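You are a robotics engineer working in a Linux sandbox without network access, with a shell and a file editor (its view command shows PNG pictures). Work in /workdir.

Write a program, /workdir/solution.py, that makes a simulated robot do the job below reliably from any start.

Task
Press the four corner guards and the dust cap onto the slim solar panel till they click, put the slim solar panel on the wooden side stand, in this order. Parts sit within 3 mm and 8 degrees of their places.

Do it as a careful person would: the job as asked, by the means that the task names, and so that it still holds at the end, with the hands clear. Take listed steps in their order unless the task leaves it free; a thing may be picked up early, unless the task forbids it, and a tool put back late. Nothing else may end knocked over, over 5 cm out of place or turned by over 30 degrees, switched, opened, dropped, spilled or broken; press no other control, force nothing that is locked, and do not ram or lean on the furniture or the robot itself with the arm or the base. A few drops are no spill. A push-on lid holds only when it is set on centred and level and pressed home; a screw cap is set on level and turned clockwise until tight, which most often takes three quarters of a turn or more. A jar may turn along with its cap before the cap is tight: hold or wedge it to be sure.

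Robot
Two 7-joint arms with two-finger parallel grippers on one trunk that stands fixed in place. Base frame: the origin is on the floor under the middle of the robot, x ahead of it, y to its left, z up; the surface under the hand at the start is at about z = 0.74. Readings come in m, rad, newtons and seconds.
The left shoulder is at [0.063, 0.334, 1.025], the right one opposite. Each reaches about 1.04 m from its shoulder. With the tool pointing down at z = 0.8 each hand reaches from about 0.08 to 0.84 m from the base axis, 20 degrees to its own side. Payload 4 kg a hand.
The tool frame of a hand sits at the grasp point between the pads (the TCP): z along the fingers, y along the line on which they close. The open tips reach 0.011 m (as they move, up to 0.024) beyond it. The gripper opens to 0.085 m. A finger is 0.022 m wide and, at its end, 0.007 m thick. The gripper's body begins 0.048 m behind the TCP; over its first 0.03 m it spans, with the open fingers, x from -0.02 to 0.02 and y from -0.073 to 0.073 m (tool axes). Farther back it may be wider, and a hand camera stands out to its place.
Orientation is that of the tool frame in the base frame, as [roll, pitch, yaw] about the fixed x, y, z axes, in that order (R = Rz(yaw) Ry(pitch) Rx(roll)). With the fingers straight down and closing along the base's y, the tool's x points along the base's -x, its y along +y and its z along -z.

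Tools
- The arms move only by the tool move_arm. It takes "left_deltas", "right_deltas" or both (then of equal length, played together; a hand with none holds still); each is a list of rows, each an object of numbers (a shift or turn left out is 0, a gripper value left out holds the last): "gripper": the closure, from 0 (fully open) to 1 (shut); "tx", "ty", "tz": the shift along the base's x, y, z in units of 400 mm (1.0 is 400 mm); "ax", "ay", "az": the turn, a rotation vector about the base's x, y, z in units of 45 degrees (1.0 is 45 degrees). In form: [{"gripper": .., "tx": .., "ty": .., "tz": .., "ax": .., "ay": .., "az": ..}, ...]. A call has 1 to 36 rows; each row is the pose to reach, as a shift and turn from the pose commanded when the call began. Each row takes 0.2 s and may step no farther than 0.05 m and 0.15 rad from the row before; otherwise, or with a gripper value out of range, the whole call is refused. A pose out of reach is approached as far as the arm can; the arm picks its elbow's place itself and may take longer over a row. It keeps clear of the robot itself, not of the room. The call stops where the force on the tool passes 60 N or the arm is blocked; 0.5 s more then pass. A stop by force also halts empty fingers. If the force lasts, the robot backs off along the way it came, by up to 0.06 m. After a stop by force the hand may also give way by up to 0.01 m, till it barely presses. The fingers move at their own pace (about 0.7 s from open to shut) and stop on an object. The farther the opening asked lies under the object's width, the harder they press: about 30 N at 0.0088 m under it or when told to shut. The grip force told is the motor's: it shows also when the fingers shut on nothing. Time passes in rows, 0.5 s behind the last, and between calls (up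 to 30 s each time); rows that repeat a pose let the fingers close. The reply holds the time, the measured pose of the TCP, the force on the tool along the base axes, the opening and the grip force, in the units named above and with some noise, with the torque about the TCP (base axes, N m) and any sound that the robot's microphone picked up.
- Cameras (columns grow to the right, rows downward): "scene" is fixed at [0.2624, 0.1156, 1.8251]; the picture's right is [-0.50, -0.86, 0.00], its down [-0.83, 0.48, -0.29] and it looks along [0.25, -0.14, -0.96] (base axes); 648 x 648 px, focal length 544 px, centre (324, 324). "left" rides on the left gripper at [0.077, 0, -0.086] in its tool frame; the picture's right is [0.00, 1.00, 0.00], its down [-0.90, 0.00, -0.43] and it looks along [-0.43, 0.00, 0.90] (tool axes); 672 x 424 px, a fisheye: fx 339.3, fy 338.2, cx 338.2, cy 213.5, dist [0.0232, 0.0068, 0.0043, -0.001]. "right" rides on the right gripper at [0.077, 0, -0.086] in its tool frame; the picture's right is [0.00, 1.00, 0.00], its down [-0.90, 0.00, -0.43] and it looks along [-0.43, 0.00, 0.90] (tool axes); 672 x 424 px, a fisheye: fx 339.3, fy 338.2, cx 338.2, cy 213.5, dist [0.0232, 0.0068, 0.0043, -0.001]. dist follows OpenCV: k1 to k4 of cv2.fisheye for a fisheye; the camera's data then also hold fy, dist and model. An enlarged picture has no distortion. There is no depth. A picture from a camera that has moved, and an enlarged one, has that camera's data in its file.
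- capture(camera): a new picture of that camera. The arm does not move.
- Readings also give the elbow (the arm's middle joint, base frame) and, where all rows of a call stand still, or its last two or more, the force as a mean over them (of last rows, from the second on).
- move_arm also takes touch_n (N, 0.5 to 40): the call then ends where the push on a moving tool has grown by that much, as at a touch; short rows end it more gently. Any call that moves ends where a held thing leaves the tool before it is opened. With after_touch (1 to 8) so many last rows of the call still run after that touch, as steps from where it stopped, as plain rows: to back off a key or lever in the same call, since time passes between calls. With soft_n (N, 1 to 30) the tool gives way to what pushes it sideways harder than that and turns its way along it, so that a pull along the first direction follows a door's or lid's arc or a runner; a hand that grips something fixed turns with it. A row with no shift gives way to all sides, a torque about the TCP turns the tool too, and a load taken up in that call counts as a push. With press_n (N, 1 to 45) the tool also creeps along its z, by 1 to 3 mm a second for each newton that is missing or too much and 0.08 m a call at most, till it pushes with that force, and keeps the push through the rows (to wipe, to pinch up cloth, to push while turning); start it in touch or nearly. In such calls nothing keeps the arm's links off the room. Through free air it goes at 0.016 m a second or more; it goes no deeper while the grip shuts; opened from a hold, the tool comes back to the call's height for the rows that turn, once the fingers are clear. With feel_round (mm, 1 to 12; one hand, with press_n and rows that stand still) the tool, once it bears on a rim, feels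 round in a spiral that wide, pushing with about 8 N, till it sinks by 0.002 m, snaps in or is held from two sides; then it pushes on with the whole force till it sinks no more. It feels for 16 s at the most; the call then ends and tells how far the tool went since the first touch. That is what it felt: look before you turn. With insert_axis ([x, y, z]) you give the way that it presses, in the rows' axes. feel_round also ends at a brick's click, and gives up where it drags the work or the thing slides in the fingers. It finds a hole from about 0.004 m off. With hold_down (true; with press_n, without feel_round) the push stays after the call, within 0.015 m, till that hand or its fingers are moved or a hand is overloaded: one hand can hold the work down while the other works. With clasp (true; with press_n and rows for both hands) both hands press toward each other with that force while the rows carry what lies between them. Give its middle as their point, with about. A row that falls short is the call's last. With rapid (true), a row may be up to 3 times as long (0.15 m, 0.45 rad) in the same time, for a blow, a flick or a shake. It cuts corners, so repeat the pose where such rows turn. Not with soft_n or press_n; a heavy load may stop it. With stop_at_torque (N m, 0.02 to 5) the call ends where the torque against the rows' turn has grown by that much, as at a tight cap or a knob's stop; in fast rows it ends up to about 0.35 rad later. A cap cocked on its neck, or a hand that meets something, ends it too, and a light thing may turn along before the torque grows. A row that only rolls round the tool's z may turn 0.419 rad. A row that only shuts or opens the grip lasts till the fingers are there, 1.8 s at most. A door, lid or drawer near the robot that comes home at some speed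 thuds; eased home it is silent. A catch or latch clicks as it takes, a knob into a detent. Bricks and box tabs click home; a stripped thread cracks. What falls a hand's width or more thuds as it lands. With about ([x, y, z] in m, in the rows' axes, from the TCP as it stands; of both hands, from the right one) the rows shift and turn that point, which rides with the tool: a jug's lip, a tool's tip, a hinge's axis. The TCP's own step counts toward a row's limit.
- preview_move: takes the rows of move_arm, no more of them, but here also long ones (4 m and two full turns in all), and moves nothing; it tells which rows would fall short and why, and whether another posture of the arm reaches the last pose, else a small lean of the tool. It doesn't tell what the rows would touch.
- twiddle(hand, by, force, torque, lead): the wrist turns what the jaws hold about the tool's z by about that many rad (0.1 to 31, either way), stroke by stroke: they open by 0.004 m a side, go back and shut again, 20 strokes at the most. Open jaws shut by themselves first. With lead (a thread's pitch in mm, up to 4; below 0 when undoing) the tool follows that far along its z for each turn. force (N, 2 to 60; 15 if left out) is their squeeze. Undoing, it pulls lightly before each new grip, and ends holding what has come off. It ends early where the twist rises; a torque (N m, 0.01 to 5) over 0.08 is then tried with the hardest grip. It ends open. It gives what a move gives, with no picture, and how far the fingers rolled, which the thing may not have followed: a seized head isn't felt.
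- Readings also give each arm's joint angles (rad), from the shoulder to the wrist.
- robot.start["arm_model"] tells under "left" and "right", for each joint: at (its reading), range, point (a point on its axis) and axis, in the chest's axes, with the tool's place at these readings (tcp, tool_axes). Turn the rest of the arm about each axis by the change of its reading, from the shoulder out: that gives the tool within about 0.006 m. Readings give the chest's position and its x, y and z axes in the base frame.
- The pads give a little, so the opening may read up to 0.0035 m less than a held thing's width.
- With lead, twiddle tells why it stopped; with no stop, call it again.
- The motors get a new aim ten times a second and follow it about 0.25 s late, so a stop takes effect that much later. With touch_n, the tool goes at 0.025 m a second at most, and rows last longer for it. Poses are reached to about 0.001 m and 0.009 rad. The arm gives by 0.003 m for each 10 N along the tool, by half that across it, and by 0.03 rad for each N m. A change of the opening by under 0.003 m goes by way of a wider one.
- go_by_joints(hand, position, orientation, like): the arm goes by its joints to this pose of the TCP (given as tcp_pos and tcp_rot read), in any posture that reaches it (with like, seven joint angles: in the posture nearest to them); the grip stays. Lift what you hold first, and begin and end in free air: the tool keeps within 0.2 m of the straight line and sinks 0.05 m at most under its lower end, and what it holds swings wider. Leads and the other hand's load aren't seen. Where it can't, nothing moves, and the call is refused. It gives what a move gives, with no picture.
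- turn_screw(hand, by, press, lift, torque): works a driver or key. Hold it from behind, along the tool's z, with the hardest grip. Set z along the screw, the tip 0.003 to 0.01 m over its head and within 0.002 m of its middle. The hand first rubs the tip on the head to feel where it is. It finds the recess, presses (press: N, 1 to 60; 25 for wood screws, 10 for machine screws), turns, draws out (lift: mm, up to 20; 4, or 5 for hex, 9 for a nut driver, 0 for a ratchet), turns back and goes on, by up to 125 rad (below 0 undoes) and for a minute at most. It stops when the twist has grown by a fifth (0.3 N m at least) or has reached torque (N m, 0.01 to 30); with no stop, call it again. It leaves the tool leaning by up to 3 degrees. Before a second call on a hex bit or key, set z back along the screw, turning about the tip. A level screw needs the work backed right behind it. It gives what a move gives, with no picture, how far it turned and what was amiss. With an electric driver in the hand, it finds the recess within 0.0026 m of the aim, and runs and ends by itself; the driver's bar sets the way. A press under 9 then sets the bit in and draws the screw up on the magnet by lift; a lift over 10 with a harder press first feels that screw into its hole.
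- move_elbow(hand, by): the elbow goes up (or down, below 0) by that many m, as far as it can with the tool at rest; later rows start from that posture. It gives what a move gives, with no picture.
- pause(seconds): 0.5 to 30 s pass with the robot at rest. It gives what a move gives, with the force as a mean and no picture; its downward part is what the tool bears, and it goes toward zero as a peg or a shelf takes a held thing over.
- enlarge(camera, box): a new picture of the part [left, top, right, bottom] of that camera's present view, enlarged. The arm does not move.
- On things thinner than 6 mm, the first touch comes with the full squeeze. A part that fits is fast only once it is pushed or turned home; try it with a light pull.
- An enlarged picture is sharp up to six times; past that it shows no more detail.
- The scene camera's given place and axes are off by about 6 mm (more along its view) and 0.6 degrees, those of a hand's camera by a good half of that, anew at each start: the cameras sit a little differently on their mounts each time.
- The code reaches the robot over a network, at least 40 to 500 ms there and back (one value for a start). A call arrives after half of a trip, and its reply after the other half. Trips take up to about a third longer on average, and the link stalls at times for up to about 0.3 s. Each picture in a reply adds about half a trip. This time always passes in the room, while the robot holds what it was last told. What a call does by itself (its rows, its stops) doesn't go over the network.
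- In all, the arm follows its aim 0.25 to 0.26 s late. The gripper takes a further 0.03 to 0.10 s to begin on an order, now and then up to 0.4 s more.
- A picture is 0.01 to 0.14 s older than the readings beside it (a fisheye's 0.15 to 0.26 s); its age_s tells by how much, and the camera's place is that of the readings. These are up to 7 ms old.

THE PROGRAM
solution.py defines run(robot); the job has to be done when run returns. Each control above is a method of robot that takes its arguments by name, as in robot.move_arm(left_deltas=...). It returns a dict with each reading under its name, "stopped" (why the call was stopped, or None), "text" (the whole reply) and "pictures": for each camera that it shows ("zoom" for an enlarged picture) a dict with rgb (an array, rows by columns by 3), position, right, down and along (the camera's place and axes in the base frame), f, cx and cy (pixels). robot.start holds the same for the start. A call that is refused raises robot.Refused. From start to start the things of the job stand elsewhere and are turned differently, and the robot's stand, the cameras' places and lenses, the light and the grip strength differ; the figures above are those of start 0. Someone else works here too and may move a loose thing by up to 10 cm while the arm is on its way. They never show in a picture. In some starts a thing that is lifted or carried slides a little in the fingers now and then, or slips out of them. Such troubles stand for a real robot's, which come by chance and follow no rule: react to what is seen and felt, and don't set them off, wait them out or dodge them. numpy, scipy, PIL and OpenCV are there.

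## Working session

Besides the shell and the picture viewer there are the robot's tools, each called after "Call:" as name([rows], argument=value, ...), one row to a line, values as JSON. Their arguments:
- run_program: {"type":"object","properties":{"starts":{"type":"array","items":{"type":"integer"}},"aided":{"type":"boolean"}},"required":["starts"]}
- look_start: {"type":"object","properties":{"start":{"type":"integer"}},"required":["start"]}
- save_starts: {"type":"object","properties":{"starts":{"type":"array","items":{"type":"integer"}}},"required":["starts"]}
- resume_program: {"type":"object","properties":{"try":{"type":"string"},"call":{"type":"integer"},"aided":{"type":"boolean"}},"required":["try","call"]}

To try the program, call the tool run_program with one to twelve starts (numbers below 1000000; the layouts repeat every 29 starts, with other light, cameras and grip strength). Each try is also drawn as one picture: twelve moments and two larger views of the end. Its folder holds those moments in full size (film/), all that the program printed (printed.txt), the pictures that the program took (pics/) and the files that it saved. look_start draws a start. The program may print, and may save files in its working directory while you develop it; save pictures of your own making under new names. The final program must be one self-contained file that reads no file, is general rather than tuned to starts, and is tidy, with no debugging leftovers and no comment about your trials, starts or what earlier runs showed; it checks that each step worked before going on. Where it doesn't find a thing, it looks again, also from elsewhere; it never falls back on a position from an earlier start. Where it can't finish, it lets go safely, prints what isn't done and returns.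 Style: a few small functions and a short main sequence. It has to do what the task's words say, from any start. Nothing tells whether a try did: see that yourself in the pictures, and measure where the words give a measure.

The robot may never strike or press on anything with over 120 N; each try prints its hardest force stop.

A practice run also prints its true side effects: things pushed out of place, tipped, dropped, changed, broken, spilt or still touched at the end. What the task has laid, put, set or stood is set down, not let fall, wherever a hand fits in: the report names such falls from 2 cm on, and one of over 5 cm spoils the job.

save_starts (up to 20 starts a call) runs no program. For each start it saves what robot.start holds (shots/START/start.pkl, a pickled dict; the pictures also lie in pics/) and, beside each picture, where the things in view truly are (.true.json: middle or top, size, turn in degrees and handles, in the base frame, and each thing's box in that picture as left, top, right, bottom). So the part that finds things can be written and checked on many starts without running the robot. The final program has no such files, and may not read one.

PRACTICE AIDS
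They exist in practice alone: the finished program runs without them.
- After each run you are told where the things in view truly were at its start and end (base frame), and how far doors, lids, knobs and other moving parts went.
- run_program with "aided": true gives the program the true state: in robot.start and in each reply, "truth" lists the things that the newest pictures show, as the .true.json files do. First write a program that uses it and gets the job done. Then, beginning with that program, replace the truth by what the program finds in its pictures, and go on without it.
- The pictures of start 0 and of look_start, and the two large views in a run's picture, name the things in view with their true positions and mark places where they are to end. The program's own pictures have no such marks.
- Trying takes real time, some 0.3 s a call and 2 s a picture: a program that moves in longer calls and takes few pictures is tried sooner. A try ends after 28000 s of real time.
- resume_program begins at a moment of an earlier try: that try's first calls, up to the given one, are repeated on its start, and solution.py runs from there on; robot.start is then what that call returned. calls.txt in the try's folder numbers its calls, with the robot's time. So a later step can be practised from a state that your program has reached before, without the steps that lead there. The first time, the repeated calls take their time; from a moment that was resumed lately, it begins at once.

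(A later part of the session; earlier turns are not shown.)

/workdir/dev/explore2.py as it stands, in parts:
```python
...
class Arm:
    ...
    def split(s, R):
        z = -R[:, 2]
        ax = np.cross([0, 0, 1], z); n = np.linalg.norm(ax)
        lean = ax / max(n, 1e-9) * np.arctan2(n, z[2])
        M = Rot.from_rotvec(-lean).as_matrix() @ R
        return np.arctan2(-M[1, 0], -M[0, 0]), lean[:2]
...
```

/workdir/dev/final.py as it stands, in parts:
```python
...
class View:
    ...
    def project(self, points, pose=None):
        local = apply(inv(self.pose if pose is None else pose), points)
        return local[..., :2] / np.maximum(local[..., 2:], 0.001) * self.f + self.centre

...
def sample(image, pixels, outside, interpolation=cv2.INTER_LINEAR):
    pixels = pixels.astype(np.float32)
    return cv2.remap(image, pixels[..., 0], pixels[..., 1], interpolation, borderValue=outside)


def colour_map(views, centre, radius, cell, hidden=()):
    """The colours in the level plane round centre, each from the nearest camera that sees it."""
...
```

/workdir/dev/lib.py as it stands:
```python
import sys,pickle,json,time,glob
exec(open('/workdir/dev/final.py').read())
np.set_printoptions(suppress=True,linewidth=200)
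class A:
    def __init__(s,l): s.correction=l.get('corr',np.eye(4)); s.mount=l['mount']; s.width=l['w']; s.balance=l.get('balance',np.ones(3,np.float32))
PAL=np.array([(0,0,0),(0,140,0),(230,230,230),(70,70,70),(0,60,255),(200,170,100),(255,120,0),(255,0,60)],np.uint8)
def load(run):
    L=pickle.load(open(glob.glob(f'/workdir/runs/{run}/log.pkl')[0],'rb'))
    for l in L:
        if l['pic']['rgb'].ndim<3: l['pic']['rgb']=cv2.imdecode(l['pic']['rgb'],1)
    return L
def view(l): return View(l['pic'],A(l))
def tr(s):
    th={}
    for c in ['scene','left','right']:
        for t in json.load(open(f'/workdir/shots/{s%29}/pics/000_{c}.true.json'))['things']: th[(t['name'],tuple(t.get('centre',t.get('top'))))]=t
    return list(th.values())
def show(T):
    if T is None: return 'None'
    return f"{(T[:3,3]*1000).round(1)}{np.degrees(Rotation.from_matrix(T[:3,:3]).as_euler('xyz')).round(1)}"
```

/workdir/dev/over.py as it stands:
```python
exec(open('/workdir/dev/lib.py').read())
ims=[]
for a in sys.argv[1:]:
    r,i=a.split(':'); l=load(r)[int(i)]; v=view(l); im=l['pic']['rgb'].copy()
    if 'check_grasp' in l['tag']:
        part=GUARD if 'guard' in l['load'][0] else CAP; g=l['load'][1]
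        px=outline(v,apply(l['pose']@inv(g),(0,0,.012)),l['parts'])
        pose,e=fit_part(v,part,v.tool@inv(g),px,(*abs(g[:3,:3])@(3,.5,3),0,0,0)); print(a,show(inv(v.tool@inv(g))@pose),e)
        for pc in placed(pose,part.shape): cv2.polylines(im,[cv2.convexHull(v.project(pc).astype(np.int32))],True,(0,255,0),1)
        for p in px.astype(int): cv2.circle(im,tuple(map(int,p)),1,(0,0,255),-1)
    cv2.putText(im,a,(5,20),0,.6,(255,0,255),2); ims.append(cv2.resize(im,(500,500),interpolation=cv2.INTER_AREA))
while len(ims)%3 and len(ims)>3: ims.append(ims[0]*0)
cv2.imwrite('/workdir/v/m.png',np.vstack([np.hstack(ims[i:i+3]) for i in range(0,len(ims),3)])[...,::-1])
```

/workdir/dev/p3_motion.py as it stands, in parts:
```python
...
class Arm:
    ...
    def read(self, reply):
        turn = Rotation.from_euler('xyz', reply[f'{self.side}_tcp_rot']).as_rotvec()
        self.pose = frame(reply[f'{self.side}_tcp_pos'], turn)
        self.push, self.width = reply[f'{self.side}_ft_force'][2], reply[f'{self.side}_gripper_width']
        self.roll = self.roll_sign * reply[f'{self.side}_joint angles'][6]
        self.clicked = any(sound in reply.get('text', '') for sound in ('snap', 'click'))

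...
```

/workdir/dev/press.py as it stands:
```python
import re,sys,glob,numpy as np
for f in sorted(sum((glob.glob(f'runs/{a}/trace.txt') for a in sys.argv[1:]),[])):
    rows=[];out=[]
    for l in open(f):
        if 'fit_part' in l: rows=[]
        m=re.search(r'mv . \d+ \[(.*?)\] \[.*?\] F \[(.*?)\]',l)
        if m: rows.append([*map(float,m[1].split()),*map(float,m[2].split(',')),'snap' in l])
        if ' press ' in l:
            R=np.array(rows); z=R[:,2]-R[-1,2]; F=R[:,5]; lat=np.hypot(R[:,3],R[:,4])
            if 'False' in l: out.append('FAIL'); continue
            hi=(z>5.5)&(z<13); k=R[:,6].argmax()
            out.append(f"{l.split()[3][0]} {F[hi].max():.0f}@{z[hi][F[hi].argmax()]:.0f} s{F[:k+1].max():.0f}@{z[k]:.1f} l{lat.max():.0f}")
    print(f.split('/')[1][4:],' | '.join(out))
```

```bash
cd /workdir && grep -v ' mv ' runs/014_start42/trace.txt | grep -v fit_panel | sed -n '18,200p' | cut -c1-190; grep -B6 -A1 'held thing' runs/014_start42/trace.txt | head -12 | cut -c1-170
```

```text
61s #30   look 7 f 488
61s #30 find_panel [660.7  -5.3 786.9][ 0.3 -0.3 90. ]
66s #32   look 8 f 590
66s #32 find_panel [657.2  -4.6 788.4][-0.  -0.1 90.1]
72s #34   look 9 f 426
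72s #34 find_panel [661.   -5.1 787. ][ 0.3 -0.2 90. ]
77s #36   look 10 f 577
77s #36 find_panel [660.3  -1.3 788.1][-0.1 -0.1 90. ]
77s #36 correction [-3.  -0.2  7.4][ 0.3  0.2 -0.2] [659.2  -2.6 780. ][ 0.   0.  90.3]
86s #39   look 11 f 597
86s #39 find_panel [660.6   0.4 786.1][-0.2 -0.6 90.2]
91s #41   look 12 f 427
91s #41 find_panel [662.7  -4.1 786. ][-0.1 -0.1 90.2]
96s #43   look 13 f 582
96s #43 find_panel [657.7  -5.6 785.9][-0.1  0.4 90.2]
96s #43 correction [-1.4 -0.7  6.6][-0.3  0.  -0. ] [659.5  -2.7 780. ][ 0.   0.  90.3]
102s #45   look 14 f 1095
102s #45 find_part corner guard [787.4 293.  740. ][   0.     0.  -175.7] near [790. 298. 740.]
111s #53 picked left corner guard [787.4 293.  740. ][   0.     0.  -175.7] grasp [ 2.9  0.  41. ][180.   -6.9 180. ]
111s #54   look 15 f 1358
111s #54  fit_part [ 0.9 -0.4 -1.6][-0.  0.  0.] 0.051 174
128s #66   look 16 f 975
128s #66 find_part corner guard [638.9 212.7 740. ][  0.    0.  168.4] near [641. 217. 740.]
*** 138s #72 pic16 Looking again: the fingers missed the corner guard.
154s #78   look 17 f 324
154s #79   look 18 f 324
170s #82   look 19 f 324
170s #83   look 20 f 324
170s #83  pattern [ 617. -348.  764.][  0.   0. -90.] 0.99
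170s #83  pattern [655.  -5. 764.][  0.    0.  -91.1] 0.92
170s #83  pattern [853. -42. 740.][ 0.   0.  -4.6] 1.0
170s #83  pattern [672.  -9. 756.][ 0.   0.  90.4] 0.76
170s #83  pattern [659.  -2. 780.][ 0.   0.  89.3] 0.81
170s #83 survey [('cor', [458.0, -63.0]), ('cor', [483.0, -203.0]), ('cor', [674.0, 285.0]), ('cor', [742.0, 38.0]), ('dus', [468.0, 28.0])]
180s #86   look 21 f 313
180s #86  pattern [658.  -2. 764.][  0.    0.  -88.9] 0.87
182s #88   look 22 f 490
182s #88 find_panel [659.6  -2.9 780.2][ 0.2 -0.1 90.2]
186s #90   look 23 f 1075
186s #90 find_part corner guard [675.4 284.1 740. ][   0.     0.  -147.9] near [674. 285. 740.]
197s #98 picked left corner guard [675.4 284.1 740. ][   0.     0.  -147.9] grasp [ 0.   0.  39.9][180.   0.  90.]
*** 201s #99 pic23 Looking again: the left arm stopped short: stopped in row 16 (left hand): the held thing left the tool; the commanded pose is now the measured one.
219s #105   look 24 f 324
219s #106   look 25 f 324
235s #109   look 26 f 324
235s #110   look 27 f 324
235s #110  pattern [ 617. -348.  764.][  0.   0. -90.] 0.99
235s #110  pattern [657.  -5. 764.][  0.    0.  -91.1] 0.94
235s #110  pattern [852. -49. 740.][ 0.   0.  -3.4] 0.94
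235s #110  pattern [669.  -7. 756.][ 0.   0.  89.3] 0.69
235s #110  pattern [659.   0. 780.][ 0.   0.  89.3] 0.75
235s #110 survey [('cor', [460.0, -63.0]), ('cor', [484.0, -196.0]), ('cor', [721.0, 255.0]), ('cor', [744.0, 33.0]), ('dus', [469.0, 27.0])]
247s #113   look 28 f 314
247s #113  pattern [659.  -3. 764.][  0.    0.  -88.9] 0.87
249s #115   look 29 f 490
249s #115 find_panel [659.   -3.1 780.3][-0.  -0.2 90.3]
258s #118   look 30 f 1052
*** 258s #118 pic30 Looking again: no upright corner guard where one was seen.
273s #123   look 31 f 324
273s #124   look 32 f 324
289s #127   look 33 f 324
289s #128   look 34 f 324
289s #128  pattern [ 618. -348.  764.][  0.   0. -90.] 0.99
289s #128  pattern [657.  -5. 764.][  0.    0.  -91.1] 0.95
289s #128  pattern [852. -44. 740.][ 0.   0.  -3.4] 0.93
289s #128  pattern [669.  -9. 756.][ 0.   0.  89.3] 0.72
289s #128  pattern [659.  -2. 780.][ 0.   0.  89.3] 0.8
289s #128 survey [('cor', [459.0, -66.0]), ('cor', [484.0, -200.0]), ('cor', [721.0, 256.0]), ('cor', [741.0, 37.0]), ('dus', [469.0, 27.0])]
300s #131   look 35 f 317
300s #131  pattern [659.  -3. 764.][  0.    0.  -88.9] 0.87
302s #133   look 36 f 495
302s #133 find_panel [659.3  -2.9 780.3][ 0.  -0.2 90.3]
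311s #136   look 37 f 1037
*** 311s #136 pic37 Looking again: no upright corner guard where one was seen.
192s #94    mv l 1 [674.4 283.9 800.1] [180.    0.1 -58. ] F [-0.7, -0.2, 1.2] w 0.0285 0.1 q   
192s #95    mv l 1 [675.5 284.5 799.9] [180.    0.1 -58. ] F [-0.3, -0.7, 0.1] w 0.0285 0.1 q   
194s #96    mv l 5 [675.9 284.1 780. ] [180.    0.2 -58. ] F [0.4, 0.1, -0.1] w 0.0285 0.0 q   
196s #97    mv l 2 [676. 284. 780.] [180.    0.1 -58. ] F [-0.1, -0.2, 0.7] w 0.016 40.8 q   
197s #98    mv l 5 [675.7 283.1 850.7] [180.    0.1 -58. ] F [0.6, -0.3, -0.1] w 0.016 41.2 q   
197s #98 picked left corner guard [675.4 284.1 740. ][   0.     0.  -147.9] grasp [ 0.   0.  39.9][180.   0.  90.]
201s #99    mv l 21 [662.3 109.6 857. ] [179.9   0.3  53.4] F [-0.9, -0.7, -0.1] w 0.0001 30.0 q [0.2, 1.0, -0.3, 0.9, 0.2, 1.3, -1.4] stopped in row 16 (left hand): the 
*** 201s #99 pic23 Looking again: the left arm stopped short: stopped in row 16 (left hand): the held thing left the tool; the commanded pose is now the measured one.
202s #100    mv l 2 [662.8 110.8 856.8] [179.9   0.2  53.4] F [-1.4, 0.1, 0.2] w 0.0102 0.1 q   
```

```bash
cd /workdir && grep -v ' mv ' runs/014_start48/trace.txt | grep -v fit_panel | cut -c1-190;  grep -B4 'held thing' runs/014_start48/trace.txt | head -8 | cut -c1-170; cat dev/logm.py
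```

```text
6s #5   look 0 f 324
6s #6   look 1 f 324
18s #9   look 2 f 324
18s #10   look 3 f 324
18s #10  pattern [ 617. -250.  764.][  0.   0. -90.] 0.98
18s #10  pattern [657.  95. 764.][  0.    0.  -91.1] 0.98
18s #10  pattern [866.  35. 740.][0.  0.  6.9] 0.96
18s #10  pattern [615. 102. 756.][   0.     0.  -173.7] 0.81
18s #10  pattern [609. 110. 780.][   0.    0. -172.] 0.76
18s #10 survey [('dus', [559.0, 231.0])]
30s #13   look 4 f 312
30s #13  pattern [657.  98. 764.][  0.    0.  -88.9] 0.9
35s #15   look 5 f 488
35s #15 find_panel [611.7 102.3 759.3][   0.3   -1.3 -172.4]
49s #24 picked left solar panel [611.7 102.3 758. ][   0.     0.  -172.4] grasp [-0.   0.   5.5][180.   0. 180.]
64s #33   look 6 f 312
64s #33  pattern [655.  98. 764.][  0.    0.  -88.9] 0.84
66s #35   look 7 f 491
66s #35 find_panel [654.7  97.5 778.8][-1.1 -1.  91.5]
71s #37   look 8 f 595
71s #37 find_panel [657.8  97.9 778.5][-0.1  0.4 91.7]
77s #39   look 9 f 424
77s #39 find_panel [654.8  97.8 778.8][-0.7 -0.8 91.6]
82s #41   look 10 f 592
82s #41 find_panel [655.4 101.1 778.7][ 0.1 -0.6 91.7]
82s #41 correction [-1.1 -0.2 -1.7][0.2 0.  0.2] [656.6  99.5 780. ][ 0.   0.  91.5]
92s #44   look 11 f 606
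92s #44 find_panel [658.1  96.6 782.7][-0.   0.  90.9]
97s #46   look 12 f 431
97s #46 find_panel [658.8  98.9 782.2][ 0.2 -0.2 90.8]
102s #48   look 13 f 555
102s #48 find_panel [655.3 100.9 782.3][-0.  -0.3 90.9]
102s #48 correction [-0.8  1.1  2.8][ 0.   0.4 -0.6] [656.8  99.  780. ][ 0.   0.  91.6]
*** 102s #48 pic13 Looking again: no loose corner guard is in sight.
115s #53   look 14 f 324
115s #54   look 15 f 324
131s #57   look 16 f 324
131s #58   look 17 f 324
131s #58  pattern [ 615. -247.  764.][  0.   0. -90.] 0.99
131s #58  pattern [655.  96. 764.][  0.    0.  -91.1] 0.87
131s #58  pattern [862.  42. 740.][0.  0.  5.7] 1.0
131s #58  pattern [668.  94. 756.][ 0.  0. 91.] 0.78
131s #58  pattern [655. 101. 780.][ 0.   0.  90.4] 0.78
131s #58 survey [('cor', [754.0, 278.0]), ('dus', [558.0, 233.0])]
143s #61   look 18 f 315
143s #61  pattern [657.  99. 764.][  0.    0.  -88.9] 0.85
145s #63   look 19 f 493
145s #63 find_panel [656.6  98.6 780.1][-0.9 -0.7 91.4]
149s #65   look 20 f 776
149s #65 find_part corner guard [756.5 275.9 740. ][  0.    0.  -37.3] near [754. 278. 740.]
160s #71 picked left corner guard [756.5 275.9 740. ][  0.    0.  -37.3] grasp [ 0.   0.  39.9][180.   0.  90.]
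*** 161s #72 pic20 Looking again: the left arm stopped short: stopped in row 1 (left hand): the held thing left the tool; the commanded pose is now the measured one.
180s #78   look 21 f 324
180s #79   look 22 f 324
196s #82   look 23 f 324
196s #83   look 24 f 324
196s #83  pattern [ 617. -247.  764.][  0.   0. -90.] 0.99
196s #83  pattern [657.  97. 764.][  0.    0.  -91.1] 0.96
196s #83  pattern [860.  46. 740.][0.  0.  5.7] 0.88
196s #83  pattern [665.  97. 756.][ 0.   0.  92.2] 0.8
196s #83  pattern [657. 100. 780.][ 0.  0. 91.] 0.86
196s #83 survey [('cor', [760.0, 230.0]), ('dus', [559.0, 234.0])]
208s #86   look 25 f 310
208s #86  pattern [657.  99. 764.][  0.    0.  -88.9] 0.85
210s #88   look 26 f 484
210s #88 find_panel [656.7  98.9 780.1][-0.9 -0.7 91.4]
214s #90   look 27 f 787
*** 214s #90 pic27 Looking again: no upright corner guard where one was seen.
230s #96   look 28 f 324
230s #97   look 29 f 324
247s #100   look 30 f 324
247s #101   look 31 f 324
247s #101  pattern [ 617. -248.  764.][  0.   0. -90.] 0.99
247s #101  pattern [657.  97. 764.][  0.    0.  -91.1] 0.96
247s #101  pattern [862.  44. 740.][0.  0.  6.9] 0.94
247s #101  pattern [667.  95. 756.][ 0.   0.  92.2] 0.83
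247s #101  pattern [657. 100. 780.][ 0.  0. 91.] 0.89
247s #101 survey [('cor', [761.0, 229.0]), ('dus', [559.0, 234.0])]
259s #104   look 32 f 313
259s #104  pattern [657.  99. 764.][  0.    0.  -88.9] 0.85
261s #106   look 33 f 491
261s #106 find_panel [656.4  98.3 779.9][-1.6 -0.9 91.4]
265s #108   look 34 f 793
*** 265s #108 pic34 Looking again: no upright corner guard where one was seen.
157s #69    mv l 5 [755.7 277.  779.6] [179.9   0.2  52.8] F [0.3, -0.4, 0.1] w 0.0278 0.0 q   
159s #70    mv l 2 [756.6 277.5 780.1] [179.9   0.2  52.8] F [0.6, -0.1, 0.1] w 0.016 43.1 q   
160s #71    mv l 5 [755.3 276.4 848.3] [179.9   0.2  52.8] F [0.0, -0.8, -0.8] w 0.0003 32.9 q   
160s #71 picked left corner guard [756.5 275.9 740. ][  0.    0.  -37.3] grasp [ 0.   0.  39.9][180.   0.  90.]
161s #72    mv l 7 [755.1 275.8 848.6] [179.8   0.3  53.1] F [-0.3, -0.4, -0.5] w 0.0003 33.4 q [0.1, 1.2, 0.3, 0.5, -0.3, 1.5, -0.9] stopped in row 1 (left hand): the he
*** 161s #72 pic20 Looking again: the left arm stopped short: stopped in row 1 (left hand): the held thing left the tool; the commanded pose is now the measured one.
import sys,pickle,cv2
from PIL import Image, ImageDraw
L=pickle.load(open(sys.argv[1],'rb')); out,cols,size=sys.argv[2],int(sys.argv[3]),int(sys.argv[4])
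idx=[int(a) for a in sys.argv[5:]] or range(len(L))
dec=lambda a: a if a.ndim==3 else cv2.imdecode(a,1)
ims=[Image.fromarray(dec(L[i]['pic']['rgb'])) for i in idx]
ims=[i.resize((size,int(i.height*size/i.width)),Image.LANCZOS) if i.width!=size else i for i in ims]
h=max(i.height for i in ims)
m=Image.new('RGB',(size*cols,h*((len(ims)+cols-1)//cols)))
for k,i in enumerate(ims):
    ImageDraw.Draw(i).text((3,3),f"{L[idx[k]]['tag']}",fill=(255,0,255))
    m.paste(i,(size*(k%cols),h*(k//cols)))
m.save(out)
```

```bash
cd /workdir && python3 dev/logm.py runs/014_start48/log.pkl v/a.png 3 500 0 2 16 20 27 34 && python3 dev/logm.py runs/014_start42/log.pkl v/b.png 3 400 23 30 37
```

```text
(no output)
```

View /workdir/v/a.png

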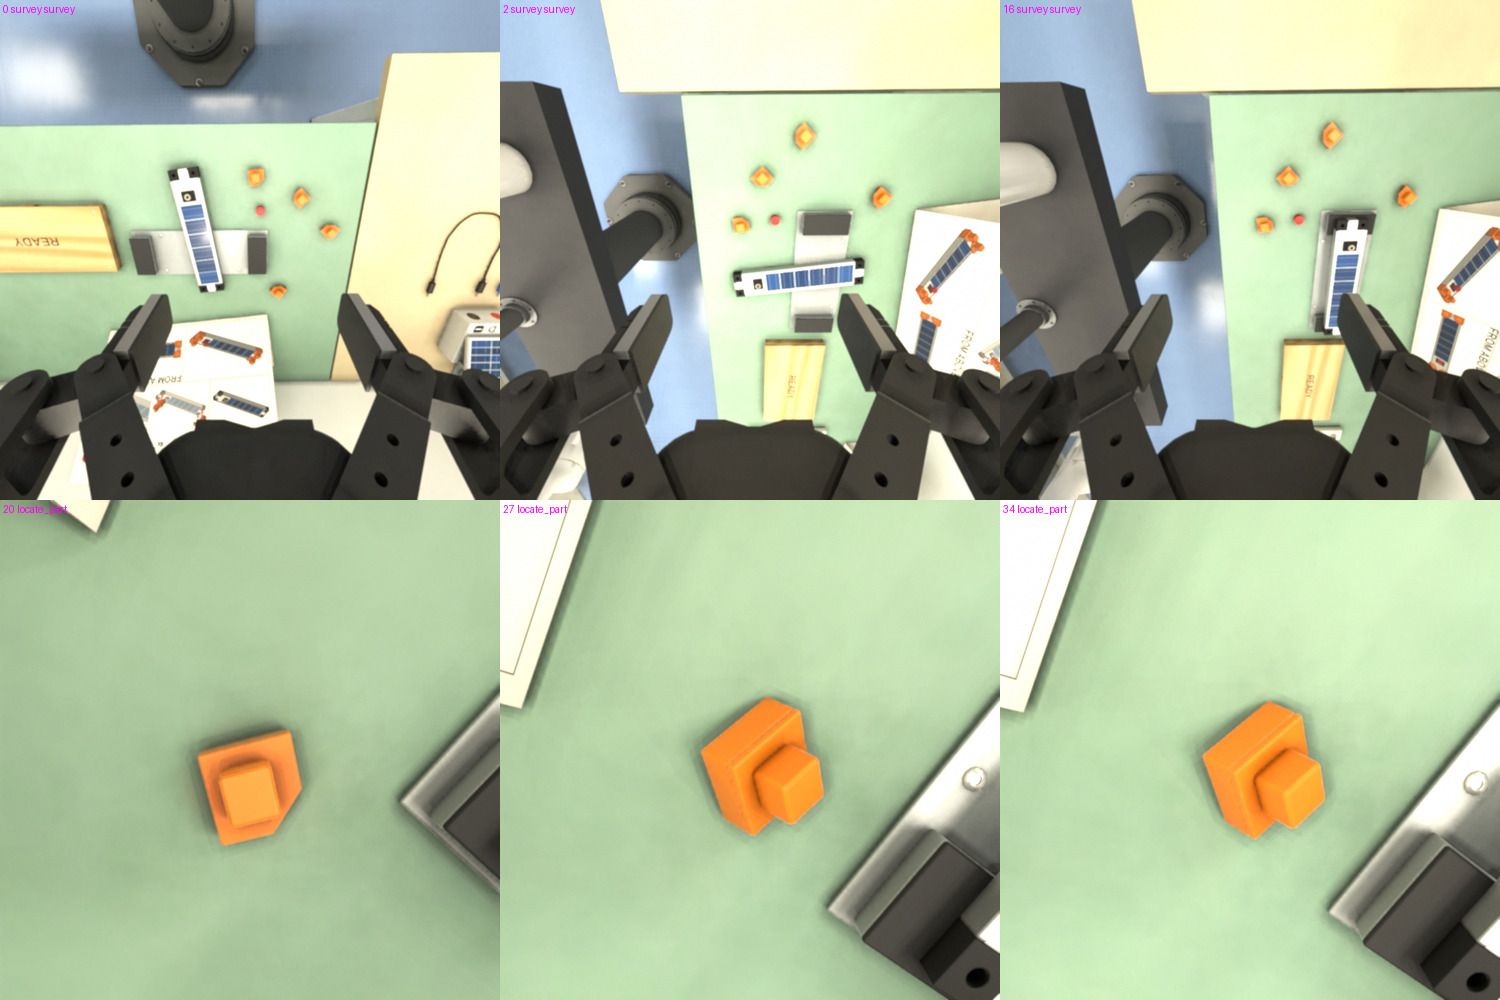

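View /workdir/v/b.png

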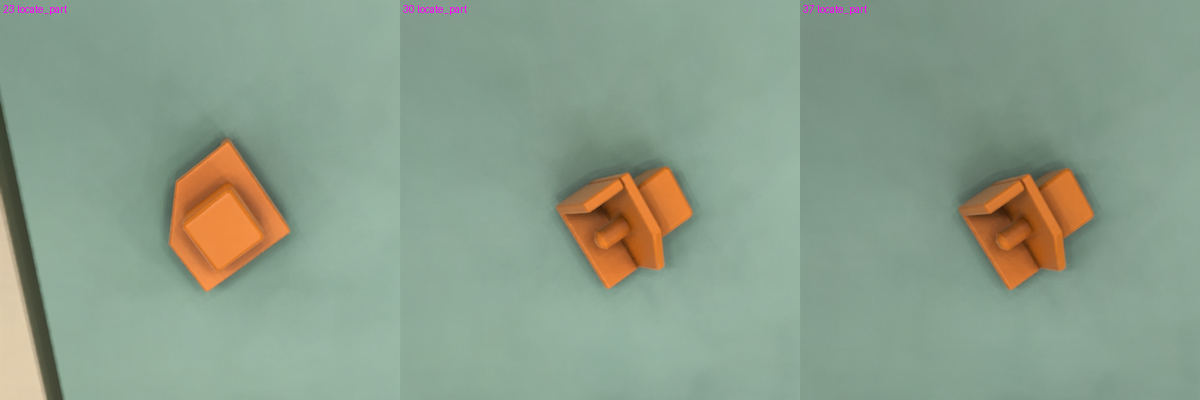

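```bash
cd /workdir && grep -v ' mv ' runs/014_start47/trace.txt | cut -c1-150 | head -40; python3 dev/logm.py runs/014_start47/log.pkl v/a.png 4 400 0 2 4 5
```

```text
7s #5   look 0 f 324
7s #6   look 1 f 324
24s #9   look 2 f 324
24s #10   look 3 f 324
24s #10  pattern [ 620. -400.  764.][  0.   0. -90.] 0.98
24s #10  pattern [653. -52. 764.][  0.    0.  -87.7] 0.97
24s #10  pattern [ 856. -137.  740.][ 0.   0.  -4.6] 0.95
24s #10  pattern [332.  -1. 756.][   0.     0.  -104.4] 0.61
24s #10  pattern [328.   6. 780.][   0.     0.  -107.8] 0.61
24s #10 survey [('cor', [527.0, 118.0]), ('cor', [530.0, 263.0]), ('cor', [561.0, -173.0]), ('cor', [772.0, 216.0]), ('dus', [463.0, -1.0])]
38s #13   look 4 f 320
38s #13  pattern [660. -52. 764.][  0.    0.  -88.9] 0.9
42s #15   look 5 f 491
42s #15  fit_panel [341.4  12.9 775.3][   2.7  -17.  -100.5] 0
42s #15  fit_panel [319.3  18.5 766.4][ -15.6   -1.1 -118.2] 0.12
42s #15  fit_panel [366.    6.9 747.2][-7.5 14.1 84.6] 0.1
42s #15  fit_panel [325.3  24.7 785.6][ -25.7   -3.5 -114.6] 0.08
42s #15  fit_panel [366.7  -9.  783.8][-24.4  10.2  84.8] 0.06
*** 42s #15 pic5 Looking again: the panel is not where it was seen.
63s #21   look 6 f 324
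63s #22   look 7 f 324
81s #25   look 8 f 324
81s #26   look 9 f 324
81s #26  pattern [ 620. -400.  764.][  0.   0. -90.] 0.97
81s #26  pattern [652. -52. 764.][  0.    0.  -88.9] 0.93
81s #26  pattern [ 857. -134.  740.][ 0.   0.  -4.6] 1.0
81s #26  pattern [ 927. -193.  756.][  0.    0.  -94.6] 0.65
81s #26  pattern [ 259. -341.  780.][  0.    0.  147.7] 0.6
81s #26 survey [('cor', [526.0, 118.0]), ('cor', [530.0, 263.0]), ('cor', [562.0, -175.0]), ('cor', [772.0, 216.0]), ('dus', [462.0, -1.0])]
*** 81s #26 pic9 Looking again: the panel is out of reach.
107s #31   look 10 f 324
107s #32   look 11 f 324
125s #35   look 12 f 324
125s #36   look 13 f 324
125s #36  pattern [ 620. -400.  764.][  0.   0. -90.] 0.98
125s #36  pattern [653. -52. 764.][  0.    0.  -87.7] 0.97
125s #36  pattern [ 855. -136.  740.][ 0.   0.  -4.6] 0.88
125s #36  pattern [ 260. -257.  756.][  0.    0.  175.4] 0.6
125s #36  pattern [ 286. -302.  780.][   0.     0.  -143.9] 0.6
125s #36 survey [('cor', [528.0, 118.0]), ('cor', [531.0, 263.0]), ('cor', [560.0, -174.0]), ('cor', [773.0, 216.0]), ('dus', [463.0, -1.0])]
```

```bash
cd /workdir && awk '/find_part dust/{n++} n==1' runs/014_start44/trace.txt | cut -c1-150 | sed -n '1,42p'; grep -E 'correction|fit_part|dust' runs/014_start44/trace.txt | cut -c1-150; python3 dev/press.py '014*'
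```

```text
236s #145 find_part dust cap [549.2 149.5 740. ][0. 0. 0.] near [548. 150. 740.]
240s #146    mv r 8 [549.5 149.7 833.7] [-179.9   -0.1   89.8] F [0.6, -0.2, -0.2] w 0.0307 0.2 q [0.6, 1.2, -0.5, 0.7, 0.4, 1.4, 0.6]  
241s #147    mv r 3 [550.4 149.4 788.4] [-179.9    0.    89.7] F [-0.8, 0.2, 0.0] w 0.0307 0.0 q   
242s #148    mv r 1 [549.2 150.  788.2] [-179.9   -0.1   89.7] F [-0.4, -0.3, -0.1] w 0.0307 0.1 q   
244s #149    mv r 5 [548.7 149.5 767.9] [-179.9    0.    89.7] F [0.3, 0.8, 0.9] w 0.0307 0.1 q   
245s #150    mv r 2 [548.8 149.6 768.4] [-179.9   -0.1   89.7] F [0.3, 0.0, -0.6] w 0.0185 27.4 q   
247s #151    mv r 5 [548.8 149.5 837.8] [-179.9   -0.1   89.8] F [-0.5, 0.6, -0.4] w 0.0185 26.7 q   
247s #151 picked right dust cap [549.2 149.5 740. ][0. 0. 0.] grasp [ 0.  0. 28.][180.   0.  90.]
249s #152    mv r 9 [658.3 -95.6 861.3] [-179.9   -0.1   89.7] F [-0.1, 0.6, -0.5] w 0.0185 26.7 q [0.2, 1.0, -0.5, 0.9, 0.5, 1.3, 1.0]  
249s #153   look 25 f 797
249s #153  fit_panel [658.2  48.4 780. ][  0.    0.  -90.1] 1.0
252s #154    mv r 5 [658.1 -39.6 836.6] [-179.9   -0.1   89.7] F [-0.8, -0.8, -0.4] w 0.0185 27.1 q   
252s #155   look 26 f 1219
252s #155  fit_part [ 0.6 -0.9 -0.9][-0.  0.  0.] 0.309 135
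253s #156    mv r 1 [657.5 -39.  827.6] [-179.9   -0.1   89.7] F [-1.1, 0.7, 0.0] w 0.0185 26.7 q   
254s #157    mv r 1 [657.7 -38.7 823.4] [-179.9   -0.1   89.7] F [0.5, 0.7, 0.2] w 0.0185 26.9 q   
255s #158    mv r 1 [657.9 -38.5 821.9] [-179.9   -0.1   89.7] F [0.5, -0.1, -0.5] w 0.0185 26.7 q   
256s #159    mv r 1 [658.  -38.5 820.5] [-179.9   -0.1   89.7] F [-0.7, -1.1, 0.4] w 0.0185 27.4 q   
257s #160    mv r 1 [658.2 -38.6 819. ] [-179.9   -0.1   89.7] F [-0.8, 0.2, 0.8] w 0.0185 26.5 q   
258s #161    mv r 1 [658.3 -38.5 818.9] [-180.    -0.1   89.7] F [-0.1, -0.7, 2.8] w 0.0185 26.7 q   
259s #162    mv r 1 [658.4 -38.5 818.9] [179.9  -0.2  89.7] F [0.4, 1.3, 4.1] w 0.0185 26.7 q   
260s #163    mv r 1 [658.7 -38.1 818.5] [180.   -0.1  89.7] F [-0.8, 0.3, 5.1] w 0.0185 27.4 q   
261s #164    mv r 1 [658.7 -37.5 818.3] [179.9  -0.2  89.7] F [-1.1, -0.5, 7.2] w 0.0185 26.8 q   
262s #165    mv r 1 [659.  -37.1 817.9] [179.9  -0.2  89.7] F [-1.4, 0.3, 9.1] w 0.0185 27.2 q   
263s #166    mv r 1 [658.9 -36.7 817.5] [179.8  -0.3  89.7] F [-1.8, 0.3, 9.7] w 0.0185 26.1 q   
264s #167    mv r 1 [658.8 -36.2 816.6] [179.8  -0.3  89.7] F [-1.7, -0.4, 11.2] w 0.0185 27.6 q   
264s #168    mv r 1 [658.2 -36.6 812.6] [180.   -0.2  89.8] F [-3.2, -0.1, 9.7] w 0.0185 26.7 q   
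265s #169    mv r 1 [658.1 -37.1 812.4] [179.9  -0.3  89.7] F [-1.8, -0.3, 9.2] w 0.0185 27.2 q   
266s #170    mv r 1 [658.  -37.4 812.1] [179.8  -0.4  89.7] F [-3.1, -0.4, 10.9] w 0.0185 26.5 q   
267s #171    mv r 1 [658.3 -38.3 811. ] [179.9  -0.3  89.7] F [-3.2, -1.9, 11.6] w 0.0185 26.3 q   
268s #172    mv r 1 [658.  -38.9 808.4] [179.9  -0.2  89.7] F [-2.9, -1.6, 11.1] w 0.0185 27.0 q   
270s #173    mv r 3 [657.4 -38.  838.5] [-179.9   -0.1   89.8] F [0.3, 0.5, 0.2] w 0.0185 26.6 q   
270s #173 press dust cap False
271s #174    mv r 4 [658.9 -94.1 861.2] [-179.9   -0.1   89.7] F [0.2, -0.6, 0.1] w 0.0185 26.7 q   
271s #175   look 27 f 791
271s #175  fit_panel [658.1  48.1 780. ][  0.    0.  -90.2] 1.0
274s #176    mv r 5 [657.4 -38.7 838.9] [-179.9   -0.1   89.8] F [-0.2, 0.3, -0.2] w 0.0185 26.6 q   
274s #177   look 28 f 1235
274s #177  fit_part [-0.1 -3.   0.7][-0.  0. -0.] 0.534 155
275s #178    mv r 1 [657.  -35.2 826.9] [-179.9    0.    89.7] F [0.3, 0.9, 0.3] w 0.0185 26.4 q   
276s #179    mv r 1 [657.8 -35.9 827.1] [-179.9   -0.1   89.7] F [0.4, 0.3, -0.7] w 0.0185 27.1 q   
277s #180    mv r 1 [657.3 -36.8 825.7] [-179.9   -0.1   89.7] F [0.4, 0.9, 0.7] w 0.0185 26.4 q   
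54s #21 correction [-1.7  3.2  2.3][0.4 0.3 0.3] [658.1  47.9 780. ][  0.    0.  -90.1]
76s #28 correction [-1.6  0.1  7.7][ 0.2 -0.   0.2] [658.4  48.2 780. ][  0.   0. -90.]
102s #41  fit_part [-0.3 -0.3  0.5][-0.  0. -0.] 0.073 164
144s #74  fit_part [-0.3 -0.2 -1.1][0. 0. 0.] 0.131 153
183s #103  fit_part [-0.2 -0.2  0.9][-0.  0.  0.] 0.091 134
216s #128  fit_part [-0.3  0.3  0.9][-0.  0. -0.] 0.088 180
236s #145 find_part dust cap [549.2 149.5 740. ][0. 0. 0.] near [548. 150. 740.]
247s #151 picked right dust cap [549.2 149.5 740. ][0. 0. 0.] grasp [ 0.  0. 28.][180.   0.  90.]
252s #155  fit_part [ 0.6 -0.9 -0.9][-0.  0.  0.] 0.309 135
270s #173 press dust cap False
274s #177  fit_part [-0.1 -3.   0.7][-0.  0. -0.] 0.534 155
295s #199 press dust cap False
299s #203  fit_part [-0.2 -1.   1.2][0. 0. 0.] 0.521 130
317s #221 press dust cap False
*** 317s #221 pic30 Looking again: the dust cap does not click in.
384s #245 find_part dust cap [461.8  -5.5 740. ][0. 0. 0.] near [461.  -9. 740.]
394s #251 picked right dust cap [461.8  -5.5 740. ][0. 0. 0.] grasp [ 0.  0. 28.][180.   0.  90.]
399s #255  fit_part [ 0.6 -0.6 -1. ][-0.  0.  0.] 0.267 124
416s #272 press dust cap True
start37 c 0@9 s4@0.0 l3 | c 1@8 s4@0.1 l2 | c 1@9 s4@0.0 l2 | c 1@10 s2@0.1 l3 | d 0@12 s10@0.0 l6
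start39 c 3@8 s4@0.0 l3 | c 0@9 s5@0.0 l4 | c 1@7 s4@0.0 l2 | c 1@8 s4@0.0 l3 | d 3@8 s10@0.0 l6
start40 c 2@8 s3@0.0 l3 | c 5@8 s5@0.0 l2
start41 c 4@9 s4@0.0 l2 | c 2@8 s2@0.0 l2 | c 2@9 s3@0.0 l1 | c 1@8 s3@0.0 l1 | d 0@12 s12@0.1 l5
start42 
start43 c 1@10 s3@0.0 l2 | c 1@10 s3@0.6 l2 | c 1@9 s2@0.0 l2 | c 1@10 s3@0.4 l2 | d 13@7 s13@0.0 l3
start44 c 1@9 s4@0.0 l3 | c 0@9 s3@0.3 l3 | c 1@9 s2@0.0 l2 | c 0@10 s3@0.7 l2 | FAIL | FAIL | FAIL | d 2@7 s10@0.1 l5
start46 c 1@8 s3@0.0 l2 | c 1@8 s2@0.0 l2 | c 1@11 s3@0.3 l3 | c 3@11 s3@0.0 l4 | d 1@7 s11@0.0 l7
start47 
start48 
```

View /workdir/v/a.png

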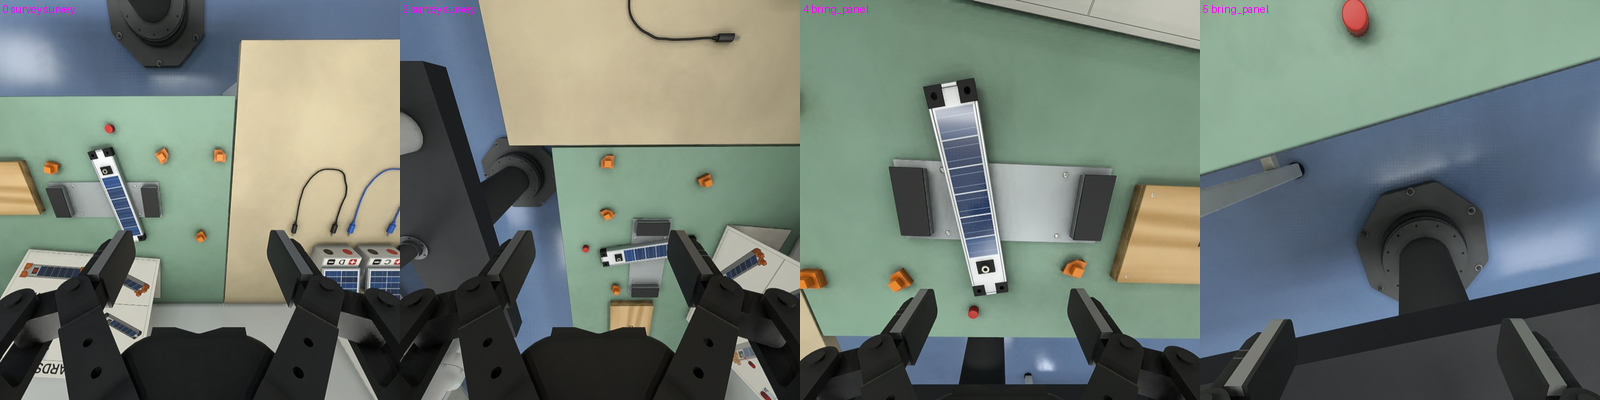

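```bash
cd /workdir && cat > dev/cmap.py <<'EOF'
exec(open('/workdir/dev/lib.py').read())
rows=[]
for a in sys.argv[1:]:
    r,i=a.split(':'); L=load(r); vs=[view(l) for l in L[int(i):int(i)+4]]
    pts,col=colour_map(vs,(0.62,0.03,0.756),0.3,0.002)
    ims=[cv2.resize(PAL[col],(400,400),interpolation=cv2.INTER_NEAREST)]
    p2,_=colour_map(vs,(0.62,0.03,0.756),0.3,0.0015)
    for v in vs[:3]:
        ims.append(cv2.resize(np.clip(sample(v.rgb,v.project(p2),0),0,255).astype(np.uint8),(400,400)))
    rows.append(np.hstack(ims))
cv2.imwrite('/workdir/v/a.png',np.vstack(rows)[...,::-1])
EOF
python3 dev/cmap.py 014_start47:0 014_start48:0; python3 dev/over.py 014_start44:26 014_start44:28 014_start44:30 014_start43:35 014_start46:29 014_start41:27 2>&1 | tail; grep -A1 'look' runs/014_start4[136]/trace.txt | grep -B1 fit_part | grep look | cut -c1-70
```

```text
014_start44:26 [ 0.6 -0.9 -0.9][-0.  0.  0.] 0.30910292929241023
014_start44:28 [-0.1 -3.   0.7][-0.  0. -0.] 0.5343790435859308
014_start44:30 [-0.2 -1.   1.2][0. 0. 0.] 0.5210418170481229
014_start43:35 [ 0.5  0.9 -0.8][ 0.  0. -0.] 0.339232171908397
runs/014_start41/trace.txt:122s #58   look 16 f 1372
runs/014_start41/trace.txt:151s #87   look 19 f 1371
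runs/014_start41/trace.txt:182s #113   look 22 f 1381
runs/014_start41/trace.txt:211s #141   look 25 f 1381
runs/014_start41/trace.txt:241s #170   look 28 f 1225
runs/014_start43/trace.txt:136s #59   look 16 f 1366
runs/014_start43/trace.txt:174s #87   look 19 f 1366
runs/014_start43/trace.txt:279s #144   look 29 f 1382
runs/014_start43/trace.txt:320s #172   look 32 f 1364
runs/014_start43/trace.txt:353s #198   look 35 f 1209
runs/014_start46/trace.txt:143s #57   look 16 f 1372
runs/014_start46/trace.txt:181s #85   look 18 f 1431
runs/014_start46/trace.txt:215s #106   look 21 f 1372
runs/014_start46/trace.txt:266s #137   look 24 f 1382
runs/014_start46/trace.txt:309s #167   look 27 f 1381
runs/014_start46/trace.txt:362s #202   look 30 f 1209
```

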